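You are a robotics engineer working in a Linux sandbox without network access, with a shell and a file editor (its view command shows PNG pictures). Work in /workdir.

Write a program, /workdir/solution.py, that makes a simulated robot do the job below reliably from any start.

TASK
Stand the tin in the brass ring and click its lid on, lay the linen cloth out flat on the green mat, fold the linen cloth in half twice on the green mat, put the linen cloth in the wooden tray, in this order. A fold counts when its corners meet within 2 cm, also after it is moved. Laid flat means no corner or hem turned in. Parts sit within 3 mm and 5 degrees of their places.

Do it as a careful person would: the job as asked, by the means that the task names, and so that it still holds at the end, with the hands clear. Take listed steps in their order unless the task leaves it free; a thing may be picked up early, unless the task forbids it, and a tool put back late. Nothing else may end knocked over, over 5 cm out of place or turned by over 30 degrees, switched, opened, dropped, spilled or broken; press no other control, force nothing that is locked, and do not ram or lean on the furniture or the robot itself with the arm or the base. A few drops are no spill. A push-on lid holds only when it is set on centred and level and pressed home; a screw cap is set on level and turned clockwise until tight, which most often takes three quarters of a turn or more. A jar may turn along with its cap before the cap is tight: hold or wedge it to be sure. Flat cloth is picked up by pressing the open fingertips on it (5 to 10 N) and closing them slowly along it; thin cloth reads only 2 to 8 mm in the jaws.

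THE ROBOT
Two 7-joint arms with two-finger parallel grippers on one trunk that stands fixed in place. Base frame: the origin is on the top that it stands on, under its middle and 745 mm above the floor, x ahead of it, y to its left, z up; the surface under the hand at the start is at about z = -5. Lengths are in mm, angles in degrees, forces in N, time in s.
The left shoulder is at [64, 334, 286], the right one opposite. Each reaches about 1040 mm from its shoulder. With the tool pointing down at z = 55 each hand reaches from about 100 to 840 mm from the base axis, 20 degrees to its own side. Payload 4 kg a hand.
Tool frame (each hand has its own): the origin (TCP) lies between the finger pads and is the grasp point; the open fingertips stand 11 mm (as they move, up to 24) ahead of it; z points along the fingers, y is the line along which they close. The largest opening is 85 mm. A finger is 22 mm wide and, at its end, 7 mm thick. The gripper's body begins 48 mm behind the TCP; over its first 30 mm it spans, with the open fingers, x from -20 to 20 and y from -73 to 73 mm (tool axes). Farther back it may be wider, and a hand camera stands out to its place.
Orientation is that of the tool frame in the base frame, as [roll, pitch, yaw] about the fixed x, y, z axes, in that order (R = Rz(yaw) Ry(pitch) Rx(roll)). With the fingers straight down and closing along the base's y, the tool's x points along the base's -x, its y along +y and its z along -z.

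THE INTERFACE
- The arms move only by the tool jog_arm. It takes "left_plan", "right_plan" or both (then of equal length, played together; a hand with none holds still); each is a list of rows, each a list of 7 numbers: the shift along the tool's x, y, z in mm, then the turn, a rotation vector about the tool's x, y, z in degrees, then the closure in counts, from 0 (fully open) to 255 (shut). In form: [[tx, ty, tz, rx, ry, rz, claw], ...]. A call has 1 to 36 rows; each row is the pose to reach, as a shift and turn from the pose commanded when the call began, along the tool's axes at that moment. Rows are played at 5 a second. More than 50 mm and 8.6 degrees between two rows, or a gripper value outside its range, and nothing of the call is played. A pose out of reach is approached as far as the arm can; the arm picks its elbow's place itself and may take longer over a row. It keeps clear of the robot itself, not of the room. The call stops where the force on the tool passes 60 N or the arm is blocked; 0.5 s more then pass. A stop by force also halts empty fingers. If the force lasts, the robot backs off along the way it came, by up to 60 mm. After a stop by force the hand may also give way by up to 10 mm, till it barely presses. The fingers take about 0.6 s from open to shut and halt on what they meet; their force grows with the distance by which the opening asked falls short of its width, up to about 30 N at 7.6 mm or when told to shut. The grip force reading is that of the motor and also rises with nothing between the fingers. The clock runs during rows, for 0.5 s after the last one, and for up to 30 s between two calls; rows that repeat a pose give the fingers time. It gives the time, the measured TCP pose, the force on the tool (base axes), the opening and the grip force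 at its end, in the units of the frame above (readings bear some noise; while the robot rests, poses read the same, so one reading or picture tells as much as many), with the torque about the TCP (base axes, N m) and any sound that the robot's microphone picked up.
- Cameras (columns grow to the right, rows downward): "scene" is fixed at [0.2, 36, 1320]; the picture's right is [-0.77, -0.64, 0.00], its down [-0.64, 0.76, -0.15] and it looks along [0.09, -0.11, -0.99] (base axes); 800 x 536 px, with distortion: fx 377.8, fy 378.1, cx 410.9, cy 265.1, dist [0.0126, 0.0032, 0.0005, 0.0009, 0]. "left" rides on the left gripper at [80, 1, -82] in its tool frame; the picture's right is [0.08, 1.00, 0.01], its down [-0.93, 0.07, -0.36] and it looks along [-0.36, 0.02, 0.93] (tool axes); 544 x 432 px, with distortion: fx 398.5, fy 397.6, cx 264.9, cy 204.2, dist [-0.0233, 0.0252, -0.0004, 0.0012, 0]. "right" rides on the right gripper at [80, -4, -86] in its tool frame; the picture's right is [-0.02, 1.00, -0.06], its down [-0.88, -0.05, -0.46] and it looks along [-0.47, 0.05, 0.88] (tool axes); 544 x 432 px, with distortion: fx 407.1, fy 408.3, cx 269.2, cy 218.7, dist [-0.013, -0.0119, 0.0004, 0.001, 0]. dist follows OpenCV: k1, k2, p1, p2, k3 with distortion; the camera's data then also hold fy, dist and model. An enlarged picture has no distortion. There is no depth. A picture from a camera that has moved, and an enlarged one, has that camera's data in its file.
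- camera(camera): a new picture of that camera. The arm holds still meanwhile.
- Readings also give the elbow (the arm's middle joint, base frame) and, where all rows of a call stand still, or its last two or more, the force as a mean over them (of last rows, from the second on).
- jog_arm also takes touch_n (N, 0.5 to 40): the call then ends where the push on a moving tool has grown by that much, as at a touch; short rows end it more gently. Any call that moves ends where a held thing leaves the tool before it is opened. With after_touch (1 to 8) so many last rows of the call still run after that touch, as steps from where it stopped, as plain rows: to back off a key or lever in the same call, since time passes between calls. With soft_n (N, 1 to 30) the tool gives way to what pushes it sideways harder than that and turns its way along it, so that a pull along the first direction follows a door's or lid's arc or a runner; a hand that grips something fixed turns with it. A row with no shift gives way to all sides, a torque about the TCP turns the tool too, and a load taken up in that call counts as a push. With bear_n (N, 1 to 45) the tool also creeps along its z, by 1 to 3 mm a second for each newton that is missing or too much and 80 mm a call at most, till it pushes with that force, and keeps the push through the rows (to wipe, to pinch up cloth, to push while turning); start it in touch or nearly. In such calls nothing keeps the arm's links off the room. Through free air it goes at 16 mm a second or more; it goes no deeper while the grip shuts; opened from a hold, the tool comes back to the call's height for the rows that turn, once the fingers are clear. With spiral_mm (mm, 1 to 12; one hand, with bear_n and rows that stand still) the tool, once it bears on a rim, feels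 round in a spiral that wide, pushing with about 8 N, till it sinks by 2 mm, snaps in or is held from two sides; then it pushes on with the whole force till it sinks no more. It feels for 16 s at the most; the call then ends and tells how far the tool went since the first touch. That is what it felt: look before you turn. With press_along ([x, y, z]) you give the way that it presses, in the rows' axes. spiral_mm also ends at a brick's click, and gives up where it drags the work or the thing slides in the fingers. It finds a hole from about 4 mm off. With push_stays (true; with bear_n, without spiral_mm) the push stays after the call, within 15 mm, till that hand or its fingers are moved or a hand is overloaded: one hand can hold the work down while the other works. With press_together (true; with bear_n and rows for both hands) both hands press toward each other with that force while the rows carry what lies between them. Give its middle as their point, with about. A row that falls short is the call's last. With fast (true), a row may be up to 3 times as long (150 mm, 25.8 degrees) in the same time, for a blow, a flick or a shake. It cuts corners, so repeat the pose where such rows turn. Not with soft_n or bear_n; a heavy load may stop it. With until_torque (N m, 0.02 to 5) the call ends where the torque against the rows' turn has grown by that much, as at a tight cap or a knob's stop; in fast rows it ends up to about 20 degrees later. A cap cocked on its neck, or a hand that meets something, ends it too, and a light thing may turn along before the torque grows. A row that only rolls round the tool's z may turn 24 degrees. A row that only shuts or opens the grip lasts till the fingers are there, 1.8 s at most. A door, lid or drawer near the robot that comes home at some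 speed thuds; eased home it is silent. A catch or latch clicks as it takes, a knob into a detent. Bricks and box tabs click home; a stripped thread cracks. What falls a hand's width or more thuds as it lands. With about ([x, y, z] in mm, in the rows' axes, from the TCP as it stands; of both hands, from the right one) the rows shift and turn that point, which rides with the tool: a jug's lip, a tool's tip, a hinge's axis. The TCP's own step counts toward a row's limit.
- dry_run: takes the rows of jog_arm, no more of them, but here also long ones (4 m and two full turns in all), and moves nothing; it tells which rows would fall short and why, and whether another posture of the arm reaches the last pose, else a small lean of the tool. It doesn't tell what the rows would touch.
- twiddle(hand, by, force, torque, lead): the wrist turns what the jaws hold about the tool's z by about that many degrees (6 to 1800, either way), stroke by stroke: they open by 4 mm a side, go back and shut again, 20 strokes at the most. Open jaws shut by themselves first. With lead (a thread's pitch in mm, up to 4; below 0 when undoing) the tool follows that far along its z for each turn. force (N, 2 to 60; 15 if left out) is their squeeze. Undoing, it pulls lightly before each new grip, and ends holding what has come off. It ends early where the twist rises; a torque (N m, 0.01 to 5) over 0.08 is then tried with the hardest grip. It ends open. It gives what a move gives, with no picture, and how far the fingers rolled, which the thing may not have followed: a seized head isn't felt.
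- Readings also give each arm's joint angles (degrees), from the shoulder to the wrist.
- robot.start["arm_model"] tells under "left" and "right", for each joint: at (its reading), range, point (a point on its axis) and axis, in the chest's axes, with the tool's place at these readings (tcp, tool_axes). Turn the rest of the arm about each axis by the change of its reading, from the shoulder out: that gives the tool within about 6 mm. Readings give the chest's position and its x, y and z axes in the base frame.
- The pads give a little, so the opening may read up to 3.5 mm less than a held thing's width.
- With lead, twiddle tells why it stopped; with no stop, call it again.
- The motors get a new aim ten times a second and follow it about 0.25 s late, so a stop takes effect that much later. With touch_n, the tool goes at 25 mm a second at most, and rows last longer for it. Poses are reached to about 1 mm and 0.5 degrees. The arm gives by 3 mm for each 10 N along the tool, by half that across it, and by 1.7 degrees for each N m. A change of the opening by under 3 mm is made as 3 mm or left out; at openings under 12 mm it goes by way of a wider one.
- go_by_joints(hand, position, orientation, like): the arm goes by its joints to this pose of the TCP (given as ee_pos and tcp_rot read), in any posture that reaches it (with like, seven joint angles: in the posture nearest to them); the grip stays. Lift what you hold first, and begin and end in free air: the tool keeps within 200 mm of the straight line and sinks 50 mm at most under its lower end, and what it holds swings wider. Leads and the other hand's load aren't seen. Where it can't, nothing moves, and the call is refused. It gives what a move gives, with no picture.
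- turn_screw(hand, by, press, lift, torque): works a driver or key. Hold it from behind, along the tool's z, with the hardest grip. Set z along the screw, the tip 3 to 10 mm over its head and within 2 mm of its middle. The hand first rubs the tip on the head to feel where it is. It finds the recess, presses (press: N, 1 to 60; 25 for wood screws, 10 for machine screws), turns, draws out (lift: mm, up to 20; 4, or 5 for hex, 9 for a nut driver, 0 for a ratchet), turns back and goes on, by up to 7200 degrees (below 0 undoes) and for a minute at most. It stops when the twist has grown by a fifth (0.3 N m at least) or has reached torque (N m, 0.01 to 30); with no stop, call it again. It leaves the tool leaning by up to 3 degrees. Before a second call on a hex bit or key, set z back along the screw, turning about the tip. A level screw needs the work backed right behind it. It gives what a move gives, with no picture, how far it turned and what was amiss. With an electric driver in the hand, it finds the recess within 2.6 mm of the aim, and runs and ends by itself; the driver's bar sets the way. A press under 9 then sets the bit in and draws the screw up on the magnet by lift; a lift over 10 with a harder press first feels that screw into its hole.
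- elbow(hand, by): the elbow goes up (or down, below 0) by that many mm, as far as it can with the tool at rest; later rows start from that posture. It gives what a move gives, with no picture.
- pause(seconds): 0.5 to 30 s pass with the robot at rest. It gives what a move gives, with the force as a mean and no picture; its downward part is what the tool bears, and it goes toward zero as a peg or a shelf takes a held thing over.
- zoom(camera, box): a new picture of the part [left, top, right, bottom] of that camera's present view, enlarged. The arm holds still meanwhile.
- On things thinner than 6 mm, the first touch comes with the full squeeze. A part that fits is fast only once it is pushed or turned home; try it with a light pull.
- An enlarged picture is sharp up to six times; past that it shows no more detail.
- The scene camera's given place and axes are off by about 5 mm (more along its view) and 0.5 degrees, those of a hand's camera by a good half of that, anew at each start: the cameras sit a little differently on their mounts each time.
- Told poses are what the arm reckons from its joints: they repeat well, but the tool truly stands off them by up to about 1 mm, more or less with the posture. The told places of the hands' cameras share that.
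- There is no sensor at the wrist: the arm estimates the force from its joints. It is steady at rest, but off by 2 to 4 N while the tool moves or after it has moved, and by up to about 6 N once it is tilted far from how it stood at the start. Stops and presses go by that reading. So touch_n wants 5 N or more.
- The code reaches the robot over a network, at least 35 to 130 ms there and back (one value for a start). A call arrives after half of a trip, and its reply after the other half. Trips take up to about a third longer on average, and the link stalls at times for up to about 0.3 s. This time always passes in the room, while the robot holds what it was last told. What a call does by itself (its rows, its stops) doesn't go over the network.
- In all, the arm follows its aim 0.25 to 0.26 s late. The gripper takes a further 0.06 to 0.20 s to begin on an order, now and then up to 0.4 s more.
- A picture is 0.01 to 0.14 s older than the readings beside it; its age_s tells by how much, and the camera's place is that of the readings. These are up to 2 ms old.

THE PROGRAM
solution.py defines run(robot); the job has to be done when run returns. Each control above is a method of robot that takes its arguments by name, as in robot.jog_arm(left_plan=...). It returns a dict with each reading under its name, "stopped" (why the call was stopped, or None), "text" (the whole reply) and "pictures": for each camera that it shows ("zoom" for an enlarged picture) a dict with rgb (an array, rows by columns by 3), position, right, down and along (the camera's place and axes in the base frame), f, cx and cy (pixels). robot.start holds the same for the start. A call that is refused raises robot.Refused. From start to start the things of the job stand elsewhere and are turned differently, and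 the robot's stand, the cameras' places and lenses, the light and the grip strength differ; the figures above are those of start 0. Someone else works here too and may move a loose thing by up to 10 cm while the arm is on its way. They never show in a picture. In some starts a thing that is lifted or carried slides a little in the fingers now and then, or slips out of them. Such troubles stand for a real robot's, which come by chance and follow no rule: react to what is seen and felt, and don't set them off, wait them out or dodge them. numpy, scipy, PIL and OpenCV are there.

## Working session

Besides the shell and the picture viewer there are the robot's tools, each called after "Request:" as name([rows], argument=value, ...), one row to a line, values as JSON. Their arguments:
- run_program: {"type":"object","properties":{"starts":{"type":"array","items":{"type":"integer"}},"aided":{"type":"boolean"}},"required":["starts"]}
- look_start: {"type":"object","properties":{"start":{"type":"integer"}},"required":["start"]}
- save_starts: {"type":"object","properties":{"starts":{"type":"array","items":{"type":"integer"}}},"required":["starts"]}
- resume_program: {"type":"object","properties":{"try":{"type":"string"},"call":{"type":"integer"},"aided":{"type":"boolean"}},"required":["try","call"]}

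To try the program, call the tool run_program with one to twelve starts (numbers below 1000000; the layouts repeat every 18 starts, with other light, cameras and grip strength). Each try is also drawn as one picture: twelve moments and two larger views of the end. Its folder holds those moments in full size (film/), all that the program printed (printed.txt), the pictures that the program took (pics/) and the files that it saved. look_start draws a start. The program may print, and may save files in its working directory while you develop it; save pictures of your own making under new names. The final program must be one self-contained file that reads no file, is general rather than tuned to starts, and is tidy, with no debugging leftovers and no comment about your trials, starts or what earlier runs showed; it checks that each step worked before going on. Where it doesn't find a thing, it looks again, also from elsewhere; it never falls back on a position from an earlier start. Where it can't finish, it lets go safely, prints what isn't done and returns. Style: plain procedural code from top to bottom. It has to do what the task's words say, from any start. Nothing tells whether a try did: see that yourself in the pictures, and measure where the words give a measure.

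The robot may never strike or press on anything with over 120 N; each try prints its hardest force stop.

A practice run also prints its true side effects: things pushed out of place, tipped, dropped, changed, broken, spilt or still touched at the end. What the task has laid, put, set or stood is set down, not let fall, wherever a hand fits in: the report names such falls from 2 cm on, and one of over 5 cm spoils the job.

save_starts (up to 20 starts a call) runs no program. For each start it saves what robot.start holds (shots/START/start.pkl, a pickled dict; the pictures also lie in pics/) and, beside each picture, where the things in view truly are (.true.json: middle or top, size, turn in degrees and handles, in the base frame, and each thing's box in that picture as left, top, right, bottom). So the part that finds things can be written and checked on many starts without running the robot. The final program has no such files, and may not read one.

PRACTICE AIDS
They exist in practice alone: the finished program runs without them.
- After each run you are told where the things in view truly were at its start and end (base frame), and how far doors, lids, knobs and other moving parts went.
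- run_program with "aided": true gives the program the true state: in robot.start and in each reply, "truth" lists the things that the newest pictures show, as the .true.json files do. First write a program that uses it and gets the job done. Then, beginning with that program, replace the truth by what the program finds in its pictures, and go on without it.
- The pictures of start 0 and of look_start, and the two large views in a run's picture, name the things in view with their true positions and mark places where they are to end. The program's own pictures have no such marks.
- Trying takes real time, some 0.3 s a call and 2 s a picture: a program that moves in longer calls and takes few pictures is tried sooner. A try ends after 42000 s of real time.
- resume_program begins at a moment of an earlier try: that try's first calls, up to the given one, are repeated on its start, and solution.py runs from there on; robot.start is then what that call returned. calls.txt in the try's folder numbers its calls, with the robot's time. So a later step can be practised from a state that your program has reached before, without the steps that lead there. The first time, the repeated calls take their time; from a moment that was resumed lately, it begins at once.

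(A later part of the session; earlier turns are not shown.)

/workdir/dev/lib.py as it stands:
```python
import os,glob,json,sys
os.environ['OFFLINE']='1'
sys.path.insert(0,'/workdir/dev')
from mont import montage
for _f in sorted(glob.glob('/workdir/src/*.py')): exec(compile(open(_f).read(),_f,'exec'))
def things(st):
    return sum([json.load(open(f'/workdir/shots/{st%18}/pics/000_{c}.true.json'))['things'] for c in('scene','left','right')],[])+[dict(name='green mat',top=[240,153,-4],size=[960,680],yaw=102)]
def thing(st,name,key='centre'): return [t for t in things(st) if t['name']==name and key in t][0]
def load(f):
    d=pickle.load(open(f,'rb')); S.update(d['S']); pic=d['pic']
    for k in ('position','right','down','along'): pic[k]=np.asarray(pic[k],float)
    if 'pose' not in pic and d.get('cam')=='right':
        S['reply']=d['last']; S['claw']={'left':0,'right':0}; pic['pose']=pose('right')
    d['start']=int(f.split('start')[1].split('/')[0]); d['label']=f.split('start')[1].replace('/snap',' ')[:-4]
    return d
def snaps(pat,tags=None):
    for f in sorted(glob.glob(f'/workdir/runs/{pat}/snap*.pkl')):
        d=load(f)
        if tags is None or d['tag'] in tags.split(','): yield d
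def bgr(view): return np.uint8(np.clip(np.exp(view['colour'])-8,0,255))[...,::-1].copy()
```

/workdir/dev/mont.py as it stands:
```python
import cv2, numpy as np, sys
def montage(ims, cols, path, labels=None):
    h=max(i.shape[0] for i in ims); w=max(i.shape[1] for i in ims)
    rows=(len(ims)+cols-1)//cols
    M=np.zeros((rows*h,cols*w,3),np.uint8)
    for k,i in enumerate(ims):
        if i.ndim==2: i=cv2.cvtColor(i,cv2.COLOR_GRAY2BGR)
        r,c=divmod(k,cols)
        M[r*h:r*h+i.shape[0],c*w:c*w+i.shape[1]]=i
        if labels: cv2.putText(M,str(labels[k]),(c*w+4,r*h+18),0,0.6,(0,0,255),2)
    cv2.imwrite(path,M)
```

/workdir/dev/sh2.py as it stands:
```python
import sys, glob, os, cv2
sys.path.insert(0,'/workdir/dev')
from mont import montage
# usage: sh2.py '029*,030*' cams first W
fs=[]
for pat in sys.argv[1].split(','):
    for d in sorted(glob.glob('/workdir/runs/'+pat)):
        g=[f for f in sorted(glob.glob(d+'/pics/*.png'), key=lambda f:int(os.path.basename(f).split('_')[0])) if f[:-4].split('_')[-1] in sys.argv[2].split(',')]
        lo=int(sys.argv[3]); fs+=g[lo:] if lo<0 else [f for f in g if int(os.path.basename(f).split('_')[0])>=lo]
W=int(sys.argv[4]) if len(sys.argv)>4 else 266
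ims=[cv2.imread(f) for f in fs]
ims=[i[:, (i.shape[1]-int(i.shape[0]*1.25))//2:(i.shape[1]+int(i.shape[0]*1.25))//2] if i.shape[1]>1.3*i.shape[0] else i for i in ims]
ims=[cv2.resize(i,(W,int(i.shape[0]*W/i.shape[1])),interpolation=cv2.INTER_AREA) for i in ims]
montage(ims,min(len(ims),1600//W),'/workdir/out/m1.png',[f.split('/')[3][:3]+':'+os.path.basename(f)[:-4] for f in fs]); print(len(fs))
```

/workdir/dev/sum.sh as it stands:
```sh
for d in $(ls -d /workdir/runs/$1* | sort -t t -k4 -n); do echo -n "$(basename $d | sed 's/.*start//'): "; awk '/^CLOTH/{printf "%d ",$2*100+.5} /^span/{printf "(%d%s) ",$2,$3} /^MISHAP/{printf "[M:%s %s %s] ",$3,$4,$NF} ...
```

```bash
cd /workdir; sh dev/sum.sh 045
```

```text
47: tin lid { edge 9 } 31 F 37 (191g) 48 (193g) 56 (229g) 64 (230g) 65 (226g) 68 (248g) 67 (227g) 66 (277g) 70 (240g) 81 [M:fingers got cloth] 80 (298I) 72 (203g) 72 SH 31 (290g) 43 (160g) 75 (299O) 78 PB 98 (314O) 79 PB 97 (302I) 90 (313O) 76 PB 99 FOLD1 50 { excess [-4.0, -1.0] wavy 2 blunt 7 gap 19 } 49 47 24 FOLD2 28 { excess [22.0, -6.0, 10.0, 10.0] wavy 15 blunt 10 gap 72 } [M:folded cloth's meet] <<<run_path>.GiveUp: the cloth could not be folded and put away neatly>> t=1467 rt=2838
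49: tin lid { edge -1 } 26 F 26 (193g) 27 (220g) 48 (243g) 73 (313O) 69 PB 87 (308O) 71 PB 87 (311O) 73 PB 87 (311O) 73 PB 88 (310O) 72 PB 88 (277g) 91 (315O) 80 PB 95 (305I) 96 FOLD1 48 { excess [-3.0, -1.0] wavy 6 blunt 6 gap 21 } 47 46 23 FOLD2 25 { excess [21.0, 1.0, -5.0, 6.0] wavy 8 blunt 11 gap 38 } [M:folded cloth's meet] <<<run_path>.GiveUp: the cloth could not be folded and put away neatly>> t=1141 rt=2010
50: tin lid SLIP lid { edge 9 } 27 F 36 (324g) 45 (279g) 76 (312O) 81 PB 99 PB 99 FOLD1 51 { excess [-3.0, -1.0] wavy 4 blunt 1 gap 7 } 50 47 24 FOLD2 26 { excess [10.0, -3.0, -1.0, 2.0] wavy 6 blunt 8 gap 19 } 25 25 TRAY 27 { excess [7.0, 2.0, 0.0, -5.0] wavy 7 blunt 8 gap 34 } t=683 rt=1159
51: tin lid { edge 10 } 28 F 36 (315g) 42 (278g) 70 (314O) 77 PB 94 (317I) 97 FOLD1 50 { excess [-1.0, 1.0] wavy 3 blunt 4 gap 5 } 50 47 22 FOLD2 27 { excess [19.0, -2.0, 14.0, 10.0] wavy 4 blunt 5 gap 37 } [M:folded cloth's meet] <<<run_path>.GiveUp: the cloth could not be folded and put away neatly>> t=596 rt=1081
52: tin spiral lid { edge 11 } 25 F 33 (259g) 51 (281I) 72 (321O) 75 PB 96 PB 97 FOLD1 49 { excess [-3.0, -1.0] wavy 4 blunt 3 gap 13 } 48 47 25 FOLD2 27 { excess [11.0, 10.0, 3.0, 8.0] wavy 12 blunt 10 gap 39 } [M:folded cloth's meet] <<<run_path>.GiveUp: the cloth could not be folded and put away neatly>> t=606 rt=1043
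53: tin lid { edge 10 } 29 F 42 (234g) 63 (207g) 59 (218g) 57 (209g) 59 (219g) 62 (215g) 60 (221g) 61 (214g) 60 (218g) 64 (260g) 70 (226g) 64 (272g) 66 SH 41 (194g) 63 (272g) 68 (266g) 74 (269g) 72 (302O) 73 PB 92 (309O) 74 PB 93 (310O) 79 PB <<<run_path>.GiveUp: the cloth would not lie flat>> t=1288 rt=2602
57: tin lid { edge 10 } 27 F 42 (277g) 81 (275I) 94 (311I) 96 FOLD1 49 { excess [-3.0, 4.0] wavy 3 blunt 4 gap 33 } 48 47 23 FOLD2 28 { excess [21.0, -3.0, 20.0, 12.0] wavy 10 blunt 9 gap 66 } [M:folded cloth's meet] <<<run_path>.GiveUp: the cloth could not be folded and put away neatly>> t=517 rt=897
58: tin lid <<<run_path>.GiveUp: the table's edge was not felt>> t=202 rt=170
60: tin spiral lid { edge 11 } 30 F [M:fingers got cloth] 31 F 30 (324g) 44 (230g) 64 (269g) 85 (310O) 81 PB 100 PB 100 FOLD1 51 { excess [-1.0, -0.0] wavy 3 blunt 3 gap 4 } 51 50 24 FOLD2 26 { excess [-4.0, 5.0, 5.0, 2.0] wavy 16 blunt 12 gap 185 } [M:folded cloth's meet] <<<run_path>.GiveUp: the cloth could not be folded and put away neatly>> t=652 rt=1169
63: tin spiral lid { edge 11 } 26 F 20 (207g) 48 (297O) 75 PB 95 (309I) 100 FOLD1 50 { excess [-2.0, 1.0] wavy 2 blunt 2 gap 11 } 49 45 22 FOLD2 27 { excess [33.0, -10.0, -13.0, 12.0] wavy 9 blunt 10 gap 69 } [M:folded cloth's meet] <<<run_path>.GiveUp: the cloth could not be folded and put away neatly>> t=583 rt=1099
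64: tin lid { edge 10 } 23 F 29 (297g) 66 (307O) 73 PB 91 (311I) 88 PB 89 (310O) 79 PB 94 (322I) 95 PB 95 (305I) 97 (306I) 99 (305I) 97 SH 47 (246g) 68 (308O) 75 PB 92 (311O) 77 PB 93 (309I) 96 PB 96 (308I) 93 (300O) 83 PB <<<run_path>.GiveUp: the cloth would not lie flat>> t=1421 rt=2460
66: tin lid { edge 11 } 28 F 38 (252g) 57 (300g) 76 (311I) 79 (315I) 94 (310I) 94 (308I) 94 (309I) 94 (294g) 91 (301I) 93 (297I) 93 (306I) 95 (321I) 95 SH 35 PI 33 (295g) 57 (290g) 86 (301I) 90 (287O) 77 PB 92 (304I) 93 (308I) 93 (307I) 94 (306I) <<<run_path>.GiveUp: the cloth would not lie flat>> t=1586 rt=2944
```

```bash
cd /workdir/dev; python3 cl_view.py '045_start47@-3:,045_start49@-3:,045_start50@-3:,045_start51@-3:,045_start52@-3:,045_start57@-3:,045_start60@-3:,045_start63@-3:' 6 : 215; cd ..; for s in 50 51 52 60 63; do echo == $s; sed -n '/^FOLD1/,$p' runs/045_start$s/log.txt | grep -E "^CLOTH|^scooped|^over|^crease|!" | sed -E 's/ t [0-9.]+ rt [0-9]+//; s/\[[-0-9., ]+\] F/F/; s/ J .*//' | cut -c1-150; done
```

```text
== 50
CLOTH 0.51 top 13 [[9, -309, 2], [12, -311, 8], [12, 20, -2], [12, 23, -4]]
overhang [16.6, 20.2]
CLOTH 0.5 top 20 [[9, -309, 2], [12, -311, 8], [11, 13, 17], [11, 13, 16]]
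scooped l call 243 F [-0.3, -1.4, 1.7] w 2.1 37.7
scooped r call 243 F [-1.2, -0.8, -0.1] w 2.1 37.9
CLOTH 0.47 top 32 [[13, -305, 2], [20, -301, 8], [4, 4, 32], [3, 4, 23]]
over l call 245 F [1.6, -3.2, 1.3] w 2.1 37.5
over r call 245 F [-1.8, 0.8, 1.0] w 2.1 37.6
CLOTH 0.24 top 33 [[15, -306, 2], [22, -304, 6], [9, -292, 32], [9, -290, 23]]
CLOTH 0.26 top 14 [[15, -306, 1], [22, -304, 2], [12, -321, 1], [10, -309, 6]]
crease l call 261 F [1.4, 1.2, 4.3] w 4.8 9.7
crease r call 261 F [-0.3, -0.7, -0.1] w 3.6 12.3
CLOTH 0.25 top 21 [[16, -312, 1], [23, -311, 2], [13, -326, 1], [23, -286, 6]]
CLOTH 0.25 top 36 [[-294, -211, 7], [-297, -220, 10], [-298, -222, 12], [-284, -188, 12]]
CLOTH 0.27 top 27 [[-295, -211, 7], [-297, -220, 10], [-300, -221, 13], [-286, -191, 12]]
== 51
CLOTH 0.5 top 16 [[6, -308, 6], [6, -310, 2], [5, 23, 0], [6, 23, 1]]
overhang [12.5, 15.7]
CLOTH 0.5 top 26 [[6, -308, 6], [6, -310, 2], [6, 16, 19], [6, 16, 22]]
scooped l call 243 F [-0.5, -2.1, 7.1] w 2.0 39.0
scooped r call 243 F [-2.7, 0.7, 5.7] w 2.0 38.5
CLOTH 0.47 top 37 [[2, -297, 6], [2, -301, 2], [-1, 5, 26], [-1, 6, 37]]
over l call 245 F [1.8, -3.1, 3.0] w 2.0 39.1
over r call 245 F [-2.1, 1.1, 3.3] w 2.0 38.6
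CLOTH 0.22 top 40 [[1, -296, 2], [2, -299, 1], [8, -295, 30], [7, -295, 40]]
CLOTH 0.27 top 26 [[5, -295, 2], [4, -298, 2], [11, -319, 4], [12, -330, 8]]
== 52
CLOTH 0.49 top 18 [[11, -306, 0], [10, -311, 5], [11, 24, -2], [5, 23, -13]]
overhang [9.8, 21.3]
CLOTH 0.48 top 38 [[11, -306, 0], [10, -311, 5], [-2, 12, 38], [2, 6, 11]]
scooped l call 231 F [0.1, -0.1, -2.0] w 2.3 6.2
scooped r call 231 F [-1.8, -1.6, 6.4] w 3.2 22.9
CLOTH 0.47 top 38 [[17, -298, 0], [19, -299, 5], [-4, 8, 38], [-20, 7, 14]]
over l call 233 F [0.6, 1.4, -0.2] w 2.3 5.8
over r call 233 F [-0.3, -0.1, 9.2] w 2.0 22.6
CLOTH 0.25 top 40 [[17, -298, 0], [20, -303, 6], [-5, -294, 40], [-20, -292, 20]]
CLOTH 0.27 top 20 [[17, -298, 0], [20, -303, 4], [-2, -328, 1], [-17, -313, 12]]
== 60
CLOTH 0.51 top 8 [[14, -309, 2], [12, -307, 0], [6, 24, -10], [11, 24, -10]]
overhang [17.1, 17.0]
CLOTH 0.51 top 20 [[14, -309, 2], [12, -307, 0], [6, 24, -10], [10, 16, 14]]
scooped l call 263 F [1.9, -2.1, 0.5] w 1.6 27.9
scooped r call 263 F [-0.4, -1.5, 2.4] w 2.0 27.5
CLOTH 0.5 top 26 [[21, -302, 2], [12, -307, 0], [5, 26, -8], [-12, 4, 12]]
over l call 265 F [1.0, -3.5, -0.9] w 1.6 27.6
over r call 265 F [-0.1, 0.5, 10.0] w 2.0 28.2
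CLOTH 0.24 top 31 [[21, -302, 3], [12, -307, 0], [-115, -179, 8], [-10, -291, 17]]
CLOTH 0.26 top 30 [[22, -303, 2], [12, -307, 0], [-115, -178, 8], [-6, -313, 11]]
== 63
CLOTH 0.5 top 15 [[3, 26, -8], [11, 29, -1], [12, -307, 5], [11, -305, 2]]
overhang [15.0, 15.2]
CLOTH 0.49 top 29 [[0, 13, 24], [8, 14, 29], [12, -307, 5], [11, -305, 2]]
scooped l call 213 F [-0.7, -2.6, -1.6] w 2.1 40.1
scooped r call 213 F [-0.7, -2.3, 3.7] w 3.6 6.5
CLOTH 0.45 top 46 [[-6, 7, 31], [-11, 11, 46], [16, -279, 5], [13, -282, 1]]
over l call 215 F [1.0, -0.9, 0.2] w 2.1 39.9
over r call 215 F [-1.1, -0.2, 1.8] w 3.1 5.7
CLOTH 0.22 top 51 [[-2, -290, 36], [-9, -288, 51], [17, -281, 1], [13, -282, 0]]
CLOTH 0.27 top 20 [[-16, -336, 4], [-7, -345, 2], [17, -281, 3], [13, -282, 0]]
```

View /workdir/out/m1.png

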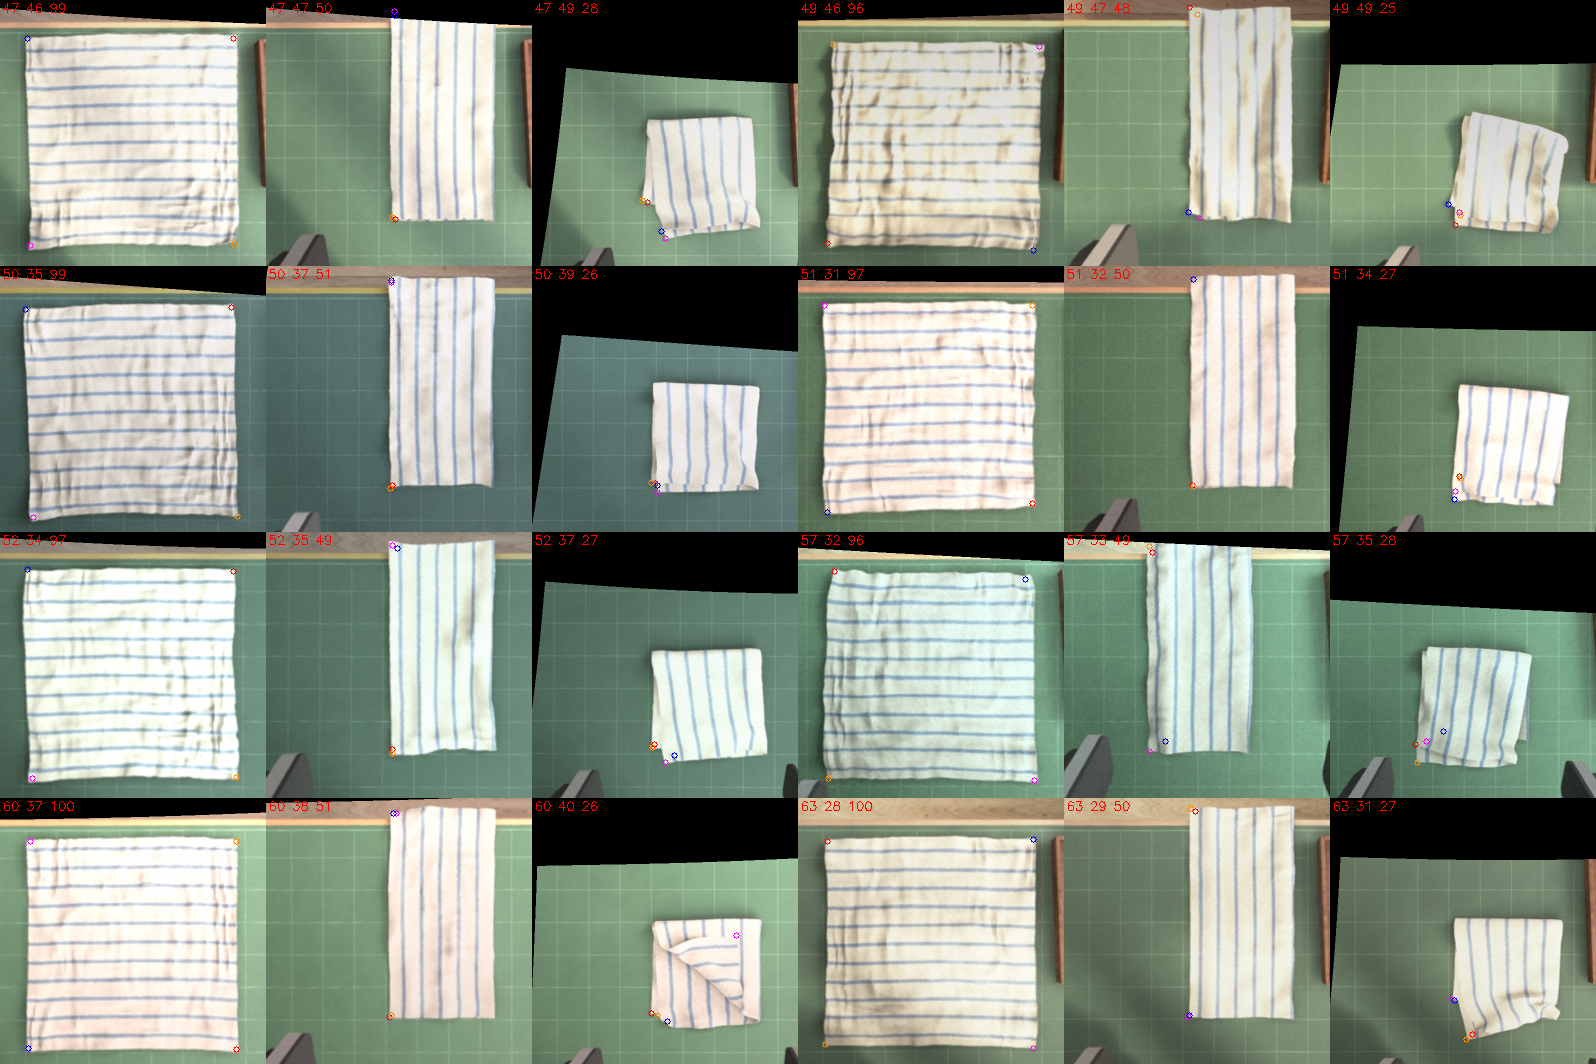

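```bash
cd /workdir; python3 dev/sh2.py '045_start51,045_start52,045_start60,045_start63,045_start47,045_start49' left -3 266; cp out/m1.png out/m2.png; python3 dev/sh2.py '045_start50' left,right -8 266; python3 -c "
import cv2,numpy as np
a=cv2.imread('/workdir/out/m2.png');b=cv2.imread('/workdir/out/m1.png');cv2.imwrite('/workdir/out/m1.png',np.vstack([a,b[:,:a.shape[1]]]))"; tail -12 runs/045_start58/log.txt | cut -c1-200 | head -4; tail -8 runs/045_start58/calls.txt; grep -n "^mat" runs/045_start58/log.txt
```

```text
18
8
  File "solution.py", line 1612, in run
    try: _run(robot)
         ~~~~^^^^^^^
  File "solution.py", line 1539, in run
85 180.1 s go_by_joints
86 181.7 s jog_arm
87 181.8 s camera
88 190.1 s go_by_joints
89 191.9 s jog_arm
90 193.3 s jog_arm
91 201.1 s jog_arm
92 202.9 s jog_arm
1:mat 129.5 559.78 -1041.37 -6.5
28:mat 131.25 556.52 -1073.22 -6.5
```

View /workdir/out/m1.png

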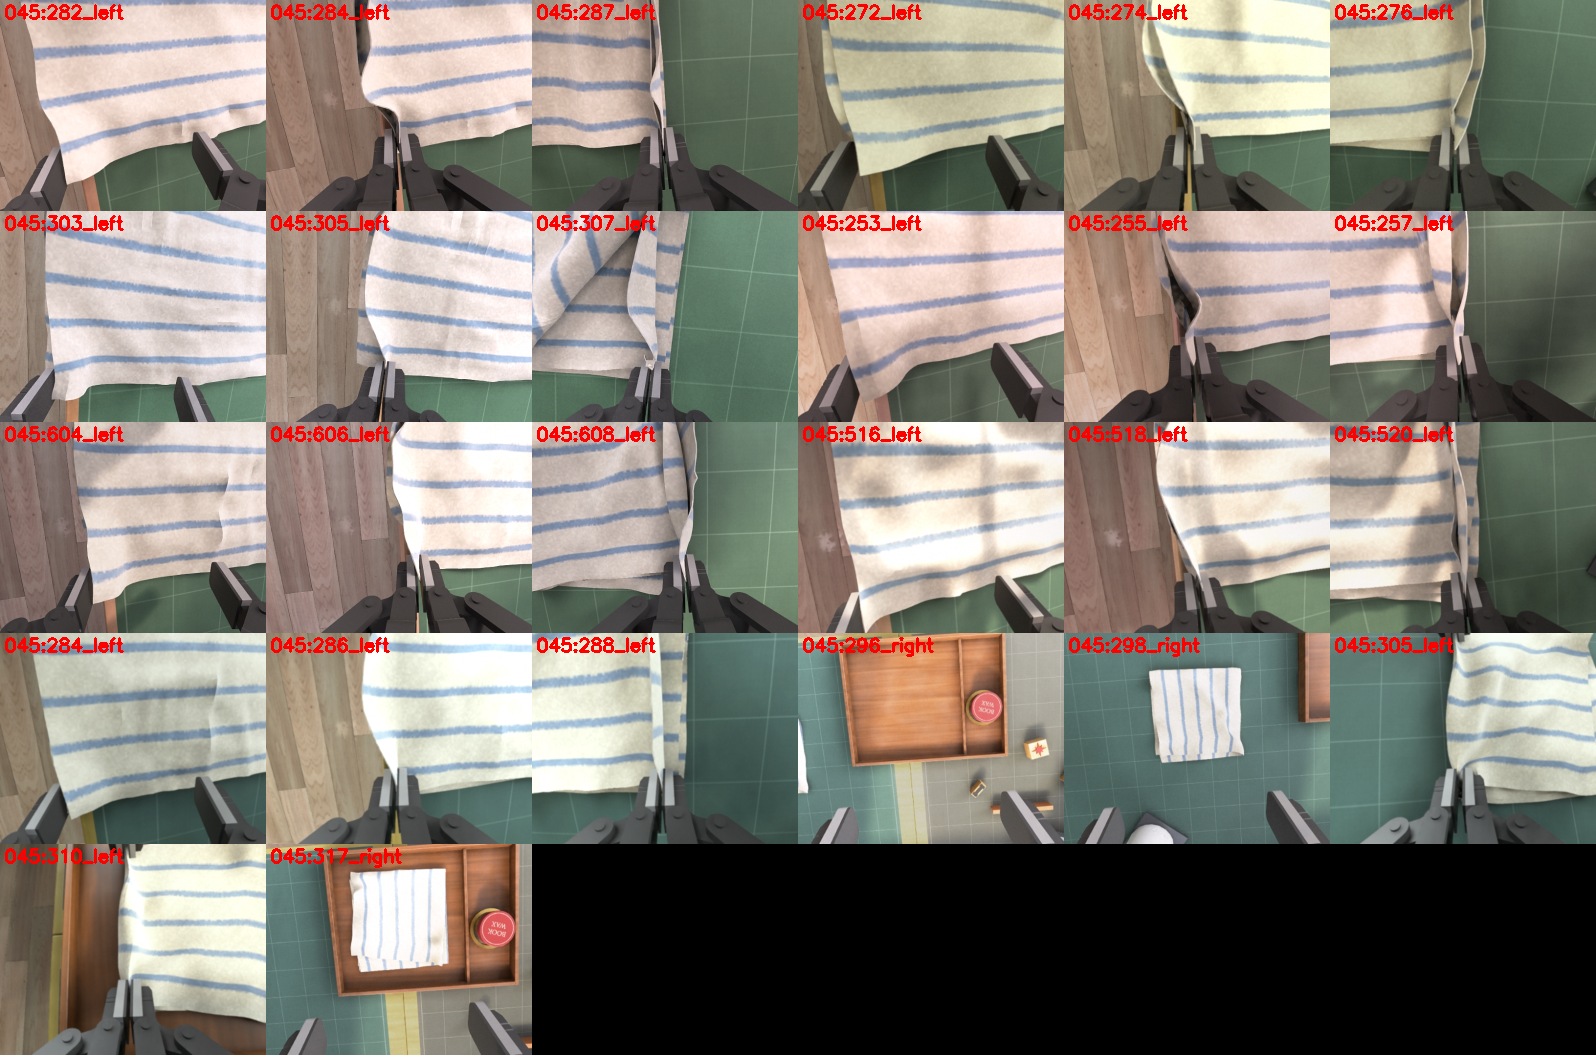

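```bash
cd /workdir/dev; python3 cl_view.py '045_start66@3:15,045_start64@3:15,045_start49@5:17' 9 : 235; cd ..; for s in 66 64; do echo == $s; grep -E "^CLOTH|seen" runs/045_start$s/log.txt | paste - - -d' ' | sed -n '5,13p' | sed -E 's/hidden ([0-9]+) \[\[.*\]\] CLOTH/h\1 | /' | cut -c1-170; done
```

```text
== 66
   seen [303.0, 341.0, 249.0, 320.0] wavy 7.0 blunt 9.7 h24 |  0.94 top 18 [[203, -65, 1], [-103, -45, 16], [-164, -344, 18], [158, -392, 4]]
   seen [338.0, 344.0, 313.0, 317.0] wavy 10.1 blunt 9.9 h85 |  0.94 top 17 [[147, -24, 1], [-159, -59, 15], [-161, -366, 11], [168, -351, 5]]
   seen [336.0, 348.0, 317.0, 318.0] wavy 11.9 blunt 10.8 h0 |  0.94 top 17 [[150, -24, 1], [-157, -55, 15], [-160, -365, 10], [169, -351, 5]]
   seen [336.0, 346.0, 319.0, 320.0] wavy 12.1 blunt 11.6 h0 |  0.94 top 17 [[150, -24, 1], [-157, -56, 15], [-159, -365, 10], [167, -351, 4]]
   seen [334.0, 347.0, 319.0, 321.0] wavy 12.4 blunt 11.5 h0 |  0.91 top 18 [[173, -336, 9], [149, -43, 16], [-158, -36, 10], [-150, -353, 1]]
   seen [309.0, 335.0, 334.0, 321.0] wavy 10.5 blunt 12.4 h0 |  0.93 top 22 [[164, -332, 11], [145, -36, 16], [-163, -25, 10], [-162, -352, 3]]
   seen [315.0, 335.0, 343.0, 322.0] wavy 10.0 blunt 11.6 h0 |  0.93 top 24 [[162, -326, 11], [147, -35, 16], [-162, -22, 10], [-163, -351, 2]]
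   seen [315.0, 336.0, 344.0, 321.0] wavy 9.7 blunt 11.2 h0 |  0.95 top 20 [[167, -324, 5], [142, -34, 16], [-166, -26, 10], [-164, -354, 2]]
   seen [310.0, 343.0, 344.0, 322.0] wavy 9.6 blunt 11.1 h0 |  0.95 top 16 [[160, -353, 5], [136, -38, 16], [-170, -26, 10], [-174, -354, 2]]
== 64
   seen [334.0, 330.0, 307.0, 339.0] wavy 11.0 blunt 5.2 h48 |  0.88 top 29 [[-178, -20, 1], [-136, -311, 6], [171, -316, 1], [148, 1, 5]]
   seen [308.0, 326.0, 305.0, 341.0] wavy 17.4 blunt 11.3 h202 |  0.89 top 29 [[-174, -28, 1], [-149, -336, 1], [153, -353, 1], [154, -29, 5]]
   seen [313.0, 322.0, 315.0, 344.0] wavy 20.4 blunt 7.8 h0 |  0.79 top 14 [[-160, 24, -66], [-142, -231, 12], [171, -239, 3], [163, 24, -66]]
   seen [244.0, 327.0, 225.0, 335.0] wavy 8.7 blunt 2.6 h340 |  0.94 top 14 [[-178, -27, 1], [-161, -348, 9], [161, -346, 1], [151, -29, 4]]
   seen [329.0, 333.0, 323.0, 342.0] wavy 9.0 blunt 6.0 h0 |  0.95 top 17 [[-180, 18, 1], [-148, -296, 2], [169, -300, 1], [147, 28, 2]]
   seen [302.0, 338.0, 288.0, 340.0] wavy 9.9 blunt 2.9 h346 |  0.95 top 17 [[-172, -16, 1], [-153, -340, 7], [165, -348, 1], [156, -17, 5]]
   seen [337.0, 336.0, 318.0, 341.0] wavy 14.1 blunt 5.4 h0 |  0.97 top 14 [[171, -24, 1], [-150, -37, 3], [-161, -359, 1], [172, -358, 4]]
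   seen [342.0, 345.0, 334.0, 326.0] wavy 4.5 blunt 4.4 h0 |  0.99 top 14 [[173, -27, 1], [-149, -31, 4], [-169, -354, 1], [165, -361, 4]]
   seen [342.0, 345.0, 337.0, 325.0] wavy 4.6 blunt 3.9 h0 |  0.97 top 15 [[164, -355, 1], [155, -28, 4], [-171, -22, 1], [-160, -344, 2]]
```

View /workdir/out/m1.png

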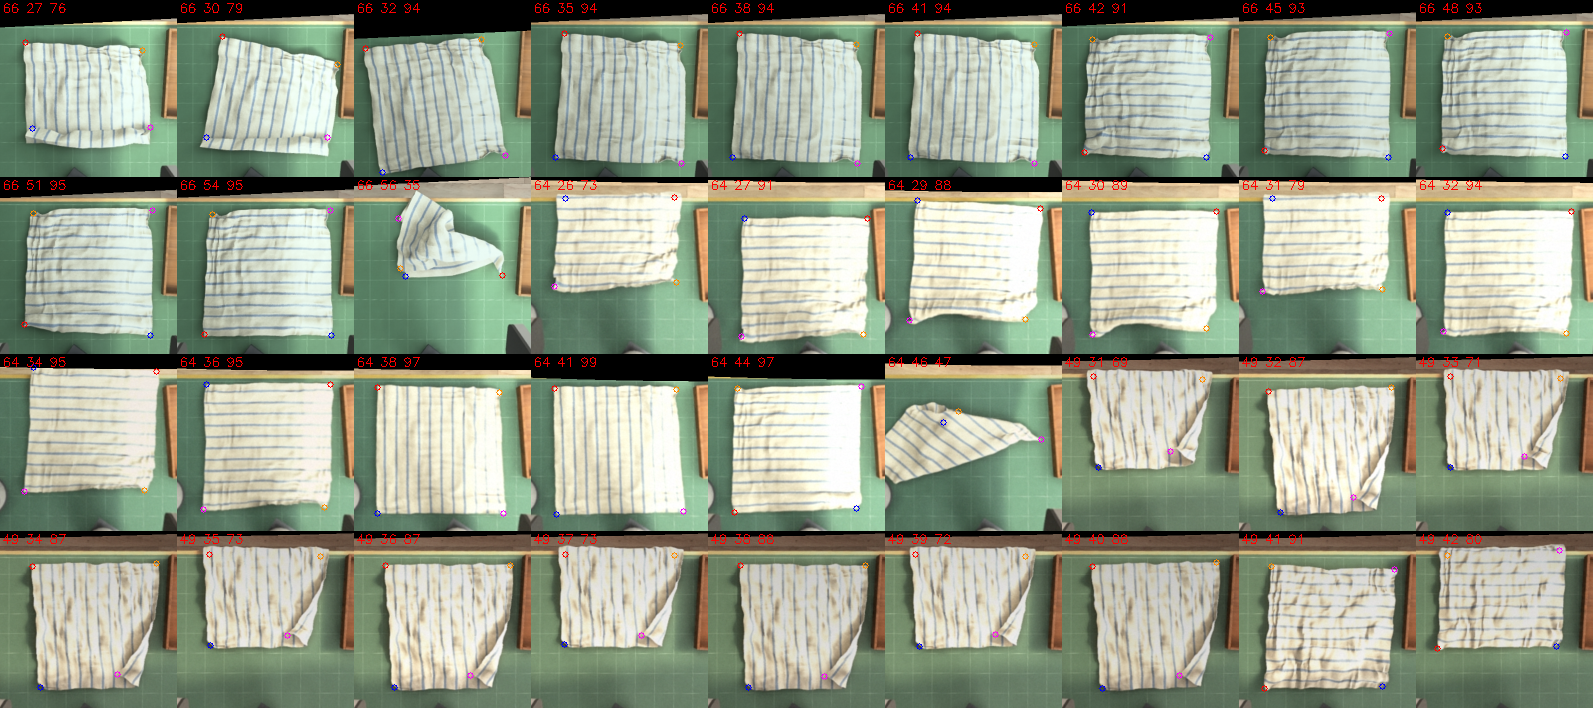

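```bash
cd /workdir; wc -l src/*.py; cat src/a_core.py
```

```text
  251 src/a_core.py
  258 src/b_vision.py
  257 src/c_tin.py
  149 src/d_clothsee.py
  396 src/e_cloth.py
  206 src/f_fold.py
   23 src/y_run.py
   68 src/z_dev.py
 1608 total
"""Stand the tin in the ring and click its lid on, spread the cloth, fold it twice and lay it in the tray.

A pose is an array [x, y, z, yaw, lean x, lean y, claw] in the base frame. The lean is the way and the
angle by which the fingers point off the vertical; the jaws close across the direction of the yaw.
On the table, `u` runs along the mat away from the tray and `v` across it toward its free front edge.
"""
import cv2
import numpy as np
from scipy import ndimage
from scipy.optimize import least_squares
from scipy.spatial.transform import Rotation

HANDS = ('left', 'right')
FOOT = {'left': np.array([60., 330.]), 'right': np.array([60., -330.])}
SHOULDER_Z, UPPER_ARM, FOREARM, WRIST_TO_TCP = 286., 421., 314.5, 309.5

S = {}  # what is known at present about the robot and the table


class GiveUp(Exception):
    """A step could not be brought to its end."""


class Mishap(Exception):
    """The cloth slipped or came to lie badly, so that the work on it has to begin again."""


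# ---------------------------------------------------------------- geometry

def length(v):
    return float(np.linalg.norm(v))


def unit(v):
    return np.asarray(v, float) / (length(v) + 1e-12)


def heading(v):
    return float(np.degrees(np.arctan2(v[1], v[0])))


def way(angle):
    return np.stack([np.cos(np.radians(angle)), np.sin(np.radians(angle))], -1)


def wrap(angle, period=360.):
    return (angle + period / 2) % period - period / 2


def cross(a, b):
    return a[..., 0] * b[..., 1] - a[..., 1] * b[..., 0]


def lifted(xy, z):
    xy = np.asarray(xy, float)
    return np.concatenate([xy, np.full(xy.shape[:-1] + (1,), z)], -1)


def spot(along, out):
    """The point that lies `along` the mat and `out` beyond its front edge."""
    return S['u'] * along + S['v'] * (S['front'] + out)


def tool_axes(q):
    turn = Rotation.from_rotvec([q[5], -q[4], 0], degrees=True) * Rotation.from_euler('z', q[3], degrees=True)
    return turn.as_matrix() @ np.diag([-1., 1., -1.])


def yaw_and_lean(axes):
    z = axes[:, 2]
    lean = unit(z[:2]) * np.degrees(np.arctan2(length(z[:2]), -z[2]))
    upright = Rotation.from_rotvec([lean[1], -lean[0], 0], degrees=True).as_matrix().T @ axes
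    return heading(-upright[:, 0]), lean


def claw(opening):
    return float(np.clip((85 - opening) * 3, 0, 255))


def tip_ahead(opening):
    """How far the fingertips stand ahead of the TCP."""
    return float(np.interp(opening, [0, 20, 35, 50, 70, 85], [23.9, 23.7, 22.6, 20.6, 16.3, 11]))


def tip_pose(xy, height, yaw, opening, lean=(0, 0)):
    """The pose with the fingertips round xy and their lowest edge at this height over the mat."""
    q = np.array([0, 0, 0, yaw, *lean, claw(opening)], float)
    axes = tool_axes(q)
    z = S['z0'] + height + 11 * abs(axes[2, 0]) + (opening / 2 + 7) * abs(axes[2, 1])
    q[:3] = lifted(xy, z) - axes[:, 2] * tip_ahead(opening)
    return q


def tip_place(q):
    return (q[:3] + tool_axes(q)[:, 2] * tip_ahead(85 - q[6] / 3))[:2]


def wrist(q):
    return q[:3] - WRIST_TO_TCP * tool_axes(q)[:, 2]


def middle_yaw(hand, xy):
    """The yaw at which the last joint is in the middle of its range."""
    return heading(np.asarray(xy[:2]) - FOOT[hand]) + 180


def posture(hand, q):
    """The joint angles for a pose with the elbow straight up, or None if it is out of reach."""
    w = wrist(q) - lifted(FOOT[hand], SHOULDER_Z)
    a, b, d = UPPER_ARM, FOREARM, length(w)
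    if not a - b < d < a + b:
        return None
    elbow = 180 - np.degrees(np.arccos((a * a + b * b - d * d) / (2 * a * b)))
    shoulder = np.degrees(np.arctan2(length(w[:2]), w[2]) - np.arccos((a * a + d * d - b * b) / (2 * a * d)))
    forearm = Rotation.from_euler('ZY', [heading(w), shoulder + elbow], degrees=True)
    rest = forearm.inv() * Rotation.from_matrix(tool_axes(q) @ np.diag([-1, -1, 1]))
    j5, j6, j7 = rest.as_euler('ZYZ', degrees=True)
    side = -1 if hand == 'left' else 1
    return np.array([side * heading(w), shoulder, 0, elbow, -side * j5, j6, -side * j7])


def in_reach(hand, q):
    j = posture(hand, q)
    return (j is not None and j[1] > -20 and 18 < j[3] < 142 and 8 < j[5] < 113 and abs(j[4]) < 150
            and abs(j[6]) < 168 and abs(q[3] - middle_yaw(hand, wrist(q))) < 185)


# ---------------------------------------------------------------- moving the arms

def pose(hand):
    """The measured pose, with the yaw unwound by the last joint and the claw as last ordered."""
    reply = S['reply']
    place = np.array(reply[hand + '_ee_pos'], float)
    axes = Rotation.from_euler('xyz', reply[hand + '_tcp_rot'], degrees=True).as_matrix()
    yaw, lean = yaw_and_lean(axes)
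    joints = reply[hand + '_joint angles']
    wound = (joints[6] + wrap(joints[4]) * np.cos(np.radians(joints[5]))) * (1 if hand == 'left' else -1)
    guess = middle_yaw(hand, place - WRIST_TO_TCP * axes[:, 2]) - wound
    return np.array([*place, guess + wrap(yaw - guess), *lean, S['claw'][hand]])


def opening(hand):
    return S['reply'][hand + '_width']


def changed(q, xy=None, height=None, rise=0, opening=None):
    """A copy of a pose, or of a hand's present pose, with some of its parts changed."""
    q = pose(q) if isinstance(q, str) else q.copy()
    if xy is not None:
        q[:2] = xy
    if height is not None:
        q[2] = S['z0'] + height
    if opening is not None:
        q[6] = claw(opening)
    q[2] += rise
    return q


def play(paths, **options):
    """Play a list of poses for one hand or both, a pose a row. Returns why it stopped early, or None."""
    count = max(map(len, paths.values()))
    begin = {hand: changed(hand, rise=-S['pressed'][hand]) for hand in paths}
    for first in range(0, count, 36):
        plans = {}
        for hand, path in paths.items():
            part = [path[min(k, len(path) - 1)] for k in range(first, min(count, first + 36))]
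            back = tool_axes(begin[hand]).T
            plans[hand + '_plan'] = [
                np.r_[back @ (q - begin[hand])[:3],
                      Rotation.from_matrix(back @ tool_axes(q)).as_rotvec(degrees=True),
                      np.clip(q[6], 0, 255)].tolist() for q in part]
            begin[hand] = part[-1]
            S['claw'][hand] = part[-1][6]
        S['reply'] = S['robot'].jog_arm(**plans, **options)
        log_reply()
        stopped = S['reply']['stopped']
        S['heard'] += str(S['reply'].get('heard', ''))
        for hand in paths:
            short = pose(hand)[2] - begin[hand][2]
            S['pressed'][hand] = short if .4 < short < 15 and not stopped and 'bear_n' not in options else 0
        if stopped:
            return stopped
    return None


def in_step(targets, step, turn):
    """Rows through the way points, such that the hands pass their way points together."""
    now = {hand: changed(hand, rise=-S['pressed'][hand]) for hand in targets[0]}
    paths = {hand: [] for hand in now}
    for target in targets:
        shifts = {hand: target[hand] - now[hand] for hand in now}
        rows = max(max(length(d[:3]) / step, (abs(d[3]) + length(d[4:6])) / turn) for d in shifts.values())
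        rows = int(rows) + 1
        for hand in now:
            paths[hand] += [now[hand] + shifts[hand] * (k + 1) / rows for k in range(rows)]
        now = target
    return paths


def move(hand, *points, step=35, **options):
    return play(in_step([{hand: q} for q in points], step, 7), **options)


def carry(targets, step=30):
    """Move through way points ({hand: pose} each) with rounded corners and gentle starts and stops."""
    paths = in_step(targets, step, 7)
    for hand, path in paths.items():
        padded = np.array([changed(hand, rise=-S['pressed'][hand])] * 4 + path + [path[-1]] * 4)
        paths[hand] = [padded[k:k + 5].mean(0) for k in range(len(padded) - 4)]
    if play(paths):
        raise Mishap('a move with the cloth was stopped')


def rise(hand, height=140):
    for _ in range(2):
        if pose(hand)[2] < S['z0'] + height - 15:
            move(hand, changed(hand, height=height))


def jump(hand, q):
    """Take an empty hand through free air to a pose, in the arm's standard posture."""
    joints = posture(hand, q)
    if joints is None:
        raise GiveUp('a pose is out of the %s arm\'s reach' % hand)
    if abs(joints[4]) > 100:
        joints[4:] = wrap(joints[4] + 180), -joints[5], wrap(joints[6] + 180)
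    rise(hand)
    angles = Rotation.from_matrix(tool_axes(q)).as_euler('xyz', degrees=True)
    try:
        S['reply'] = S['robot'].go_by_joints(hand=hand, position=q[:3].tolist(), orientation=angles.tolist(),
                                             like=joints.tolist())
        log_reply()
    except S['robot'].Refused:
        log('   refused', hand, q.round(), sys.exc_info()[1])
        move(hand, q)
    if abs(S['claw'][hand] - q[6]) > 1:
        play({hand: [np.r_[pose(hand)[:6], q[6]]]})


def touch_down(hand, q, beyond=8, force=5):
    """Go down onto the pose, and a little beyond it, until something is felt."""
    return move(hand, changed(q, rise=-beyond), step=2, touch_n=force) is not None


def park(hand):
    xy = np.array([450., 400.]) if hand == 'left' else FOOT[hand] + way(heading(-S['u']) + 25) * 470
    middle = middle_yaw(hand, xy)
    if length(pose(hand)[:2] - xy) > 30:
        jump(hand, np.array([*xy, 230, np.clip(pose(hand)[3], middle - 90, middle + 90), 0, 0, 0]))
```

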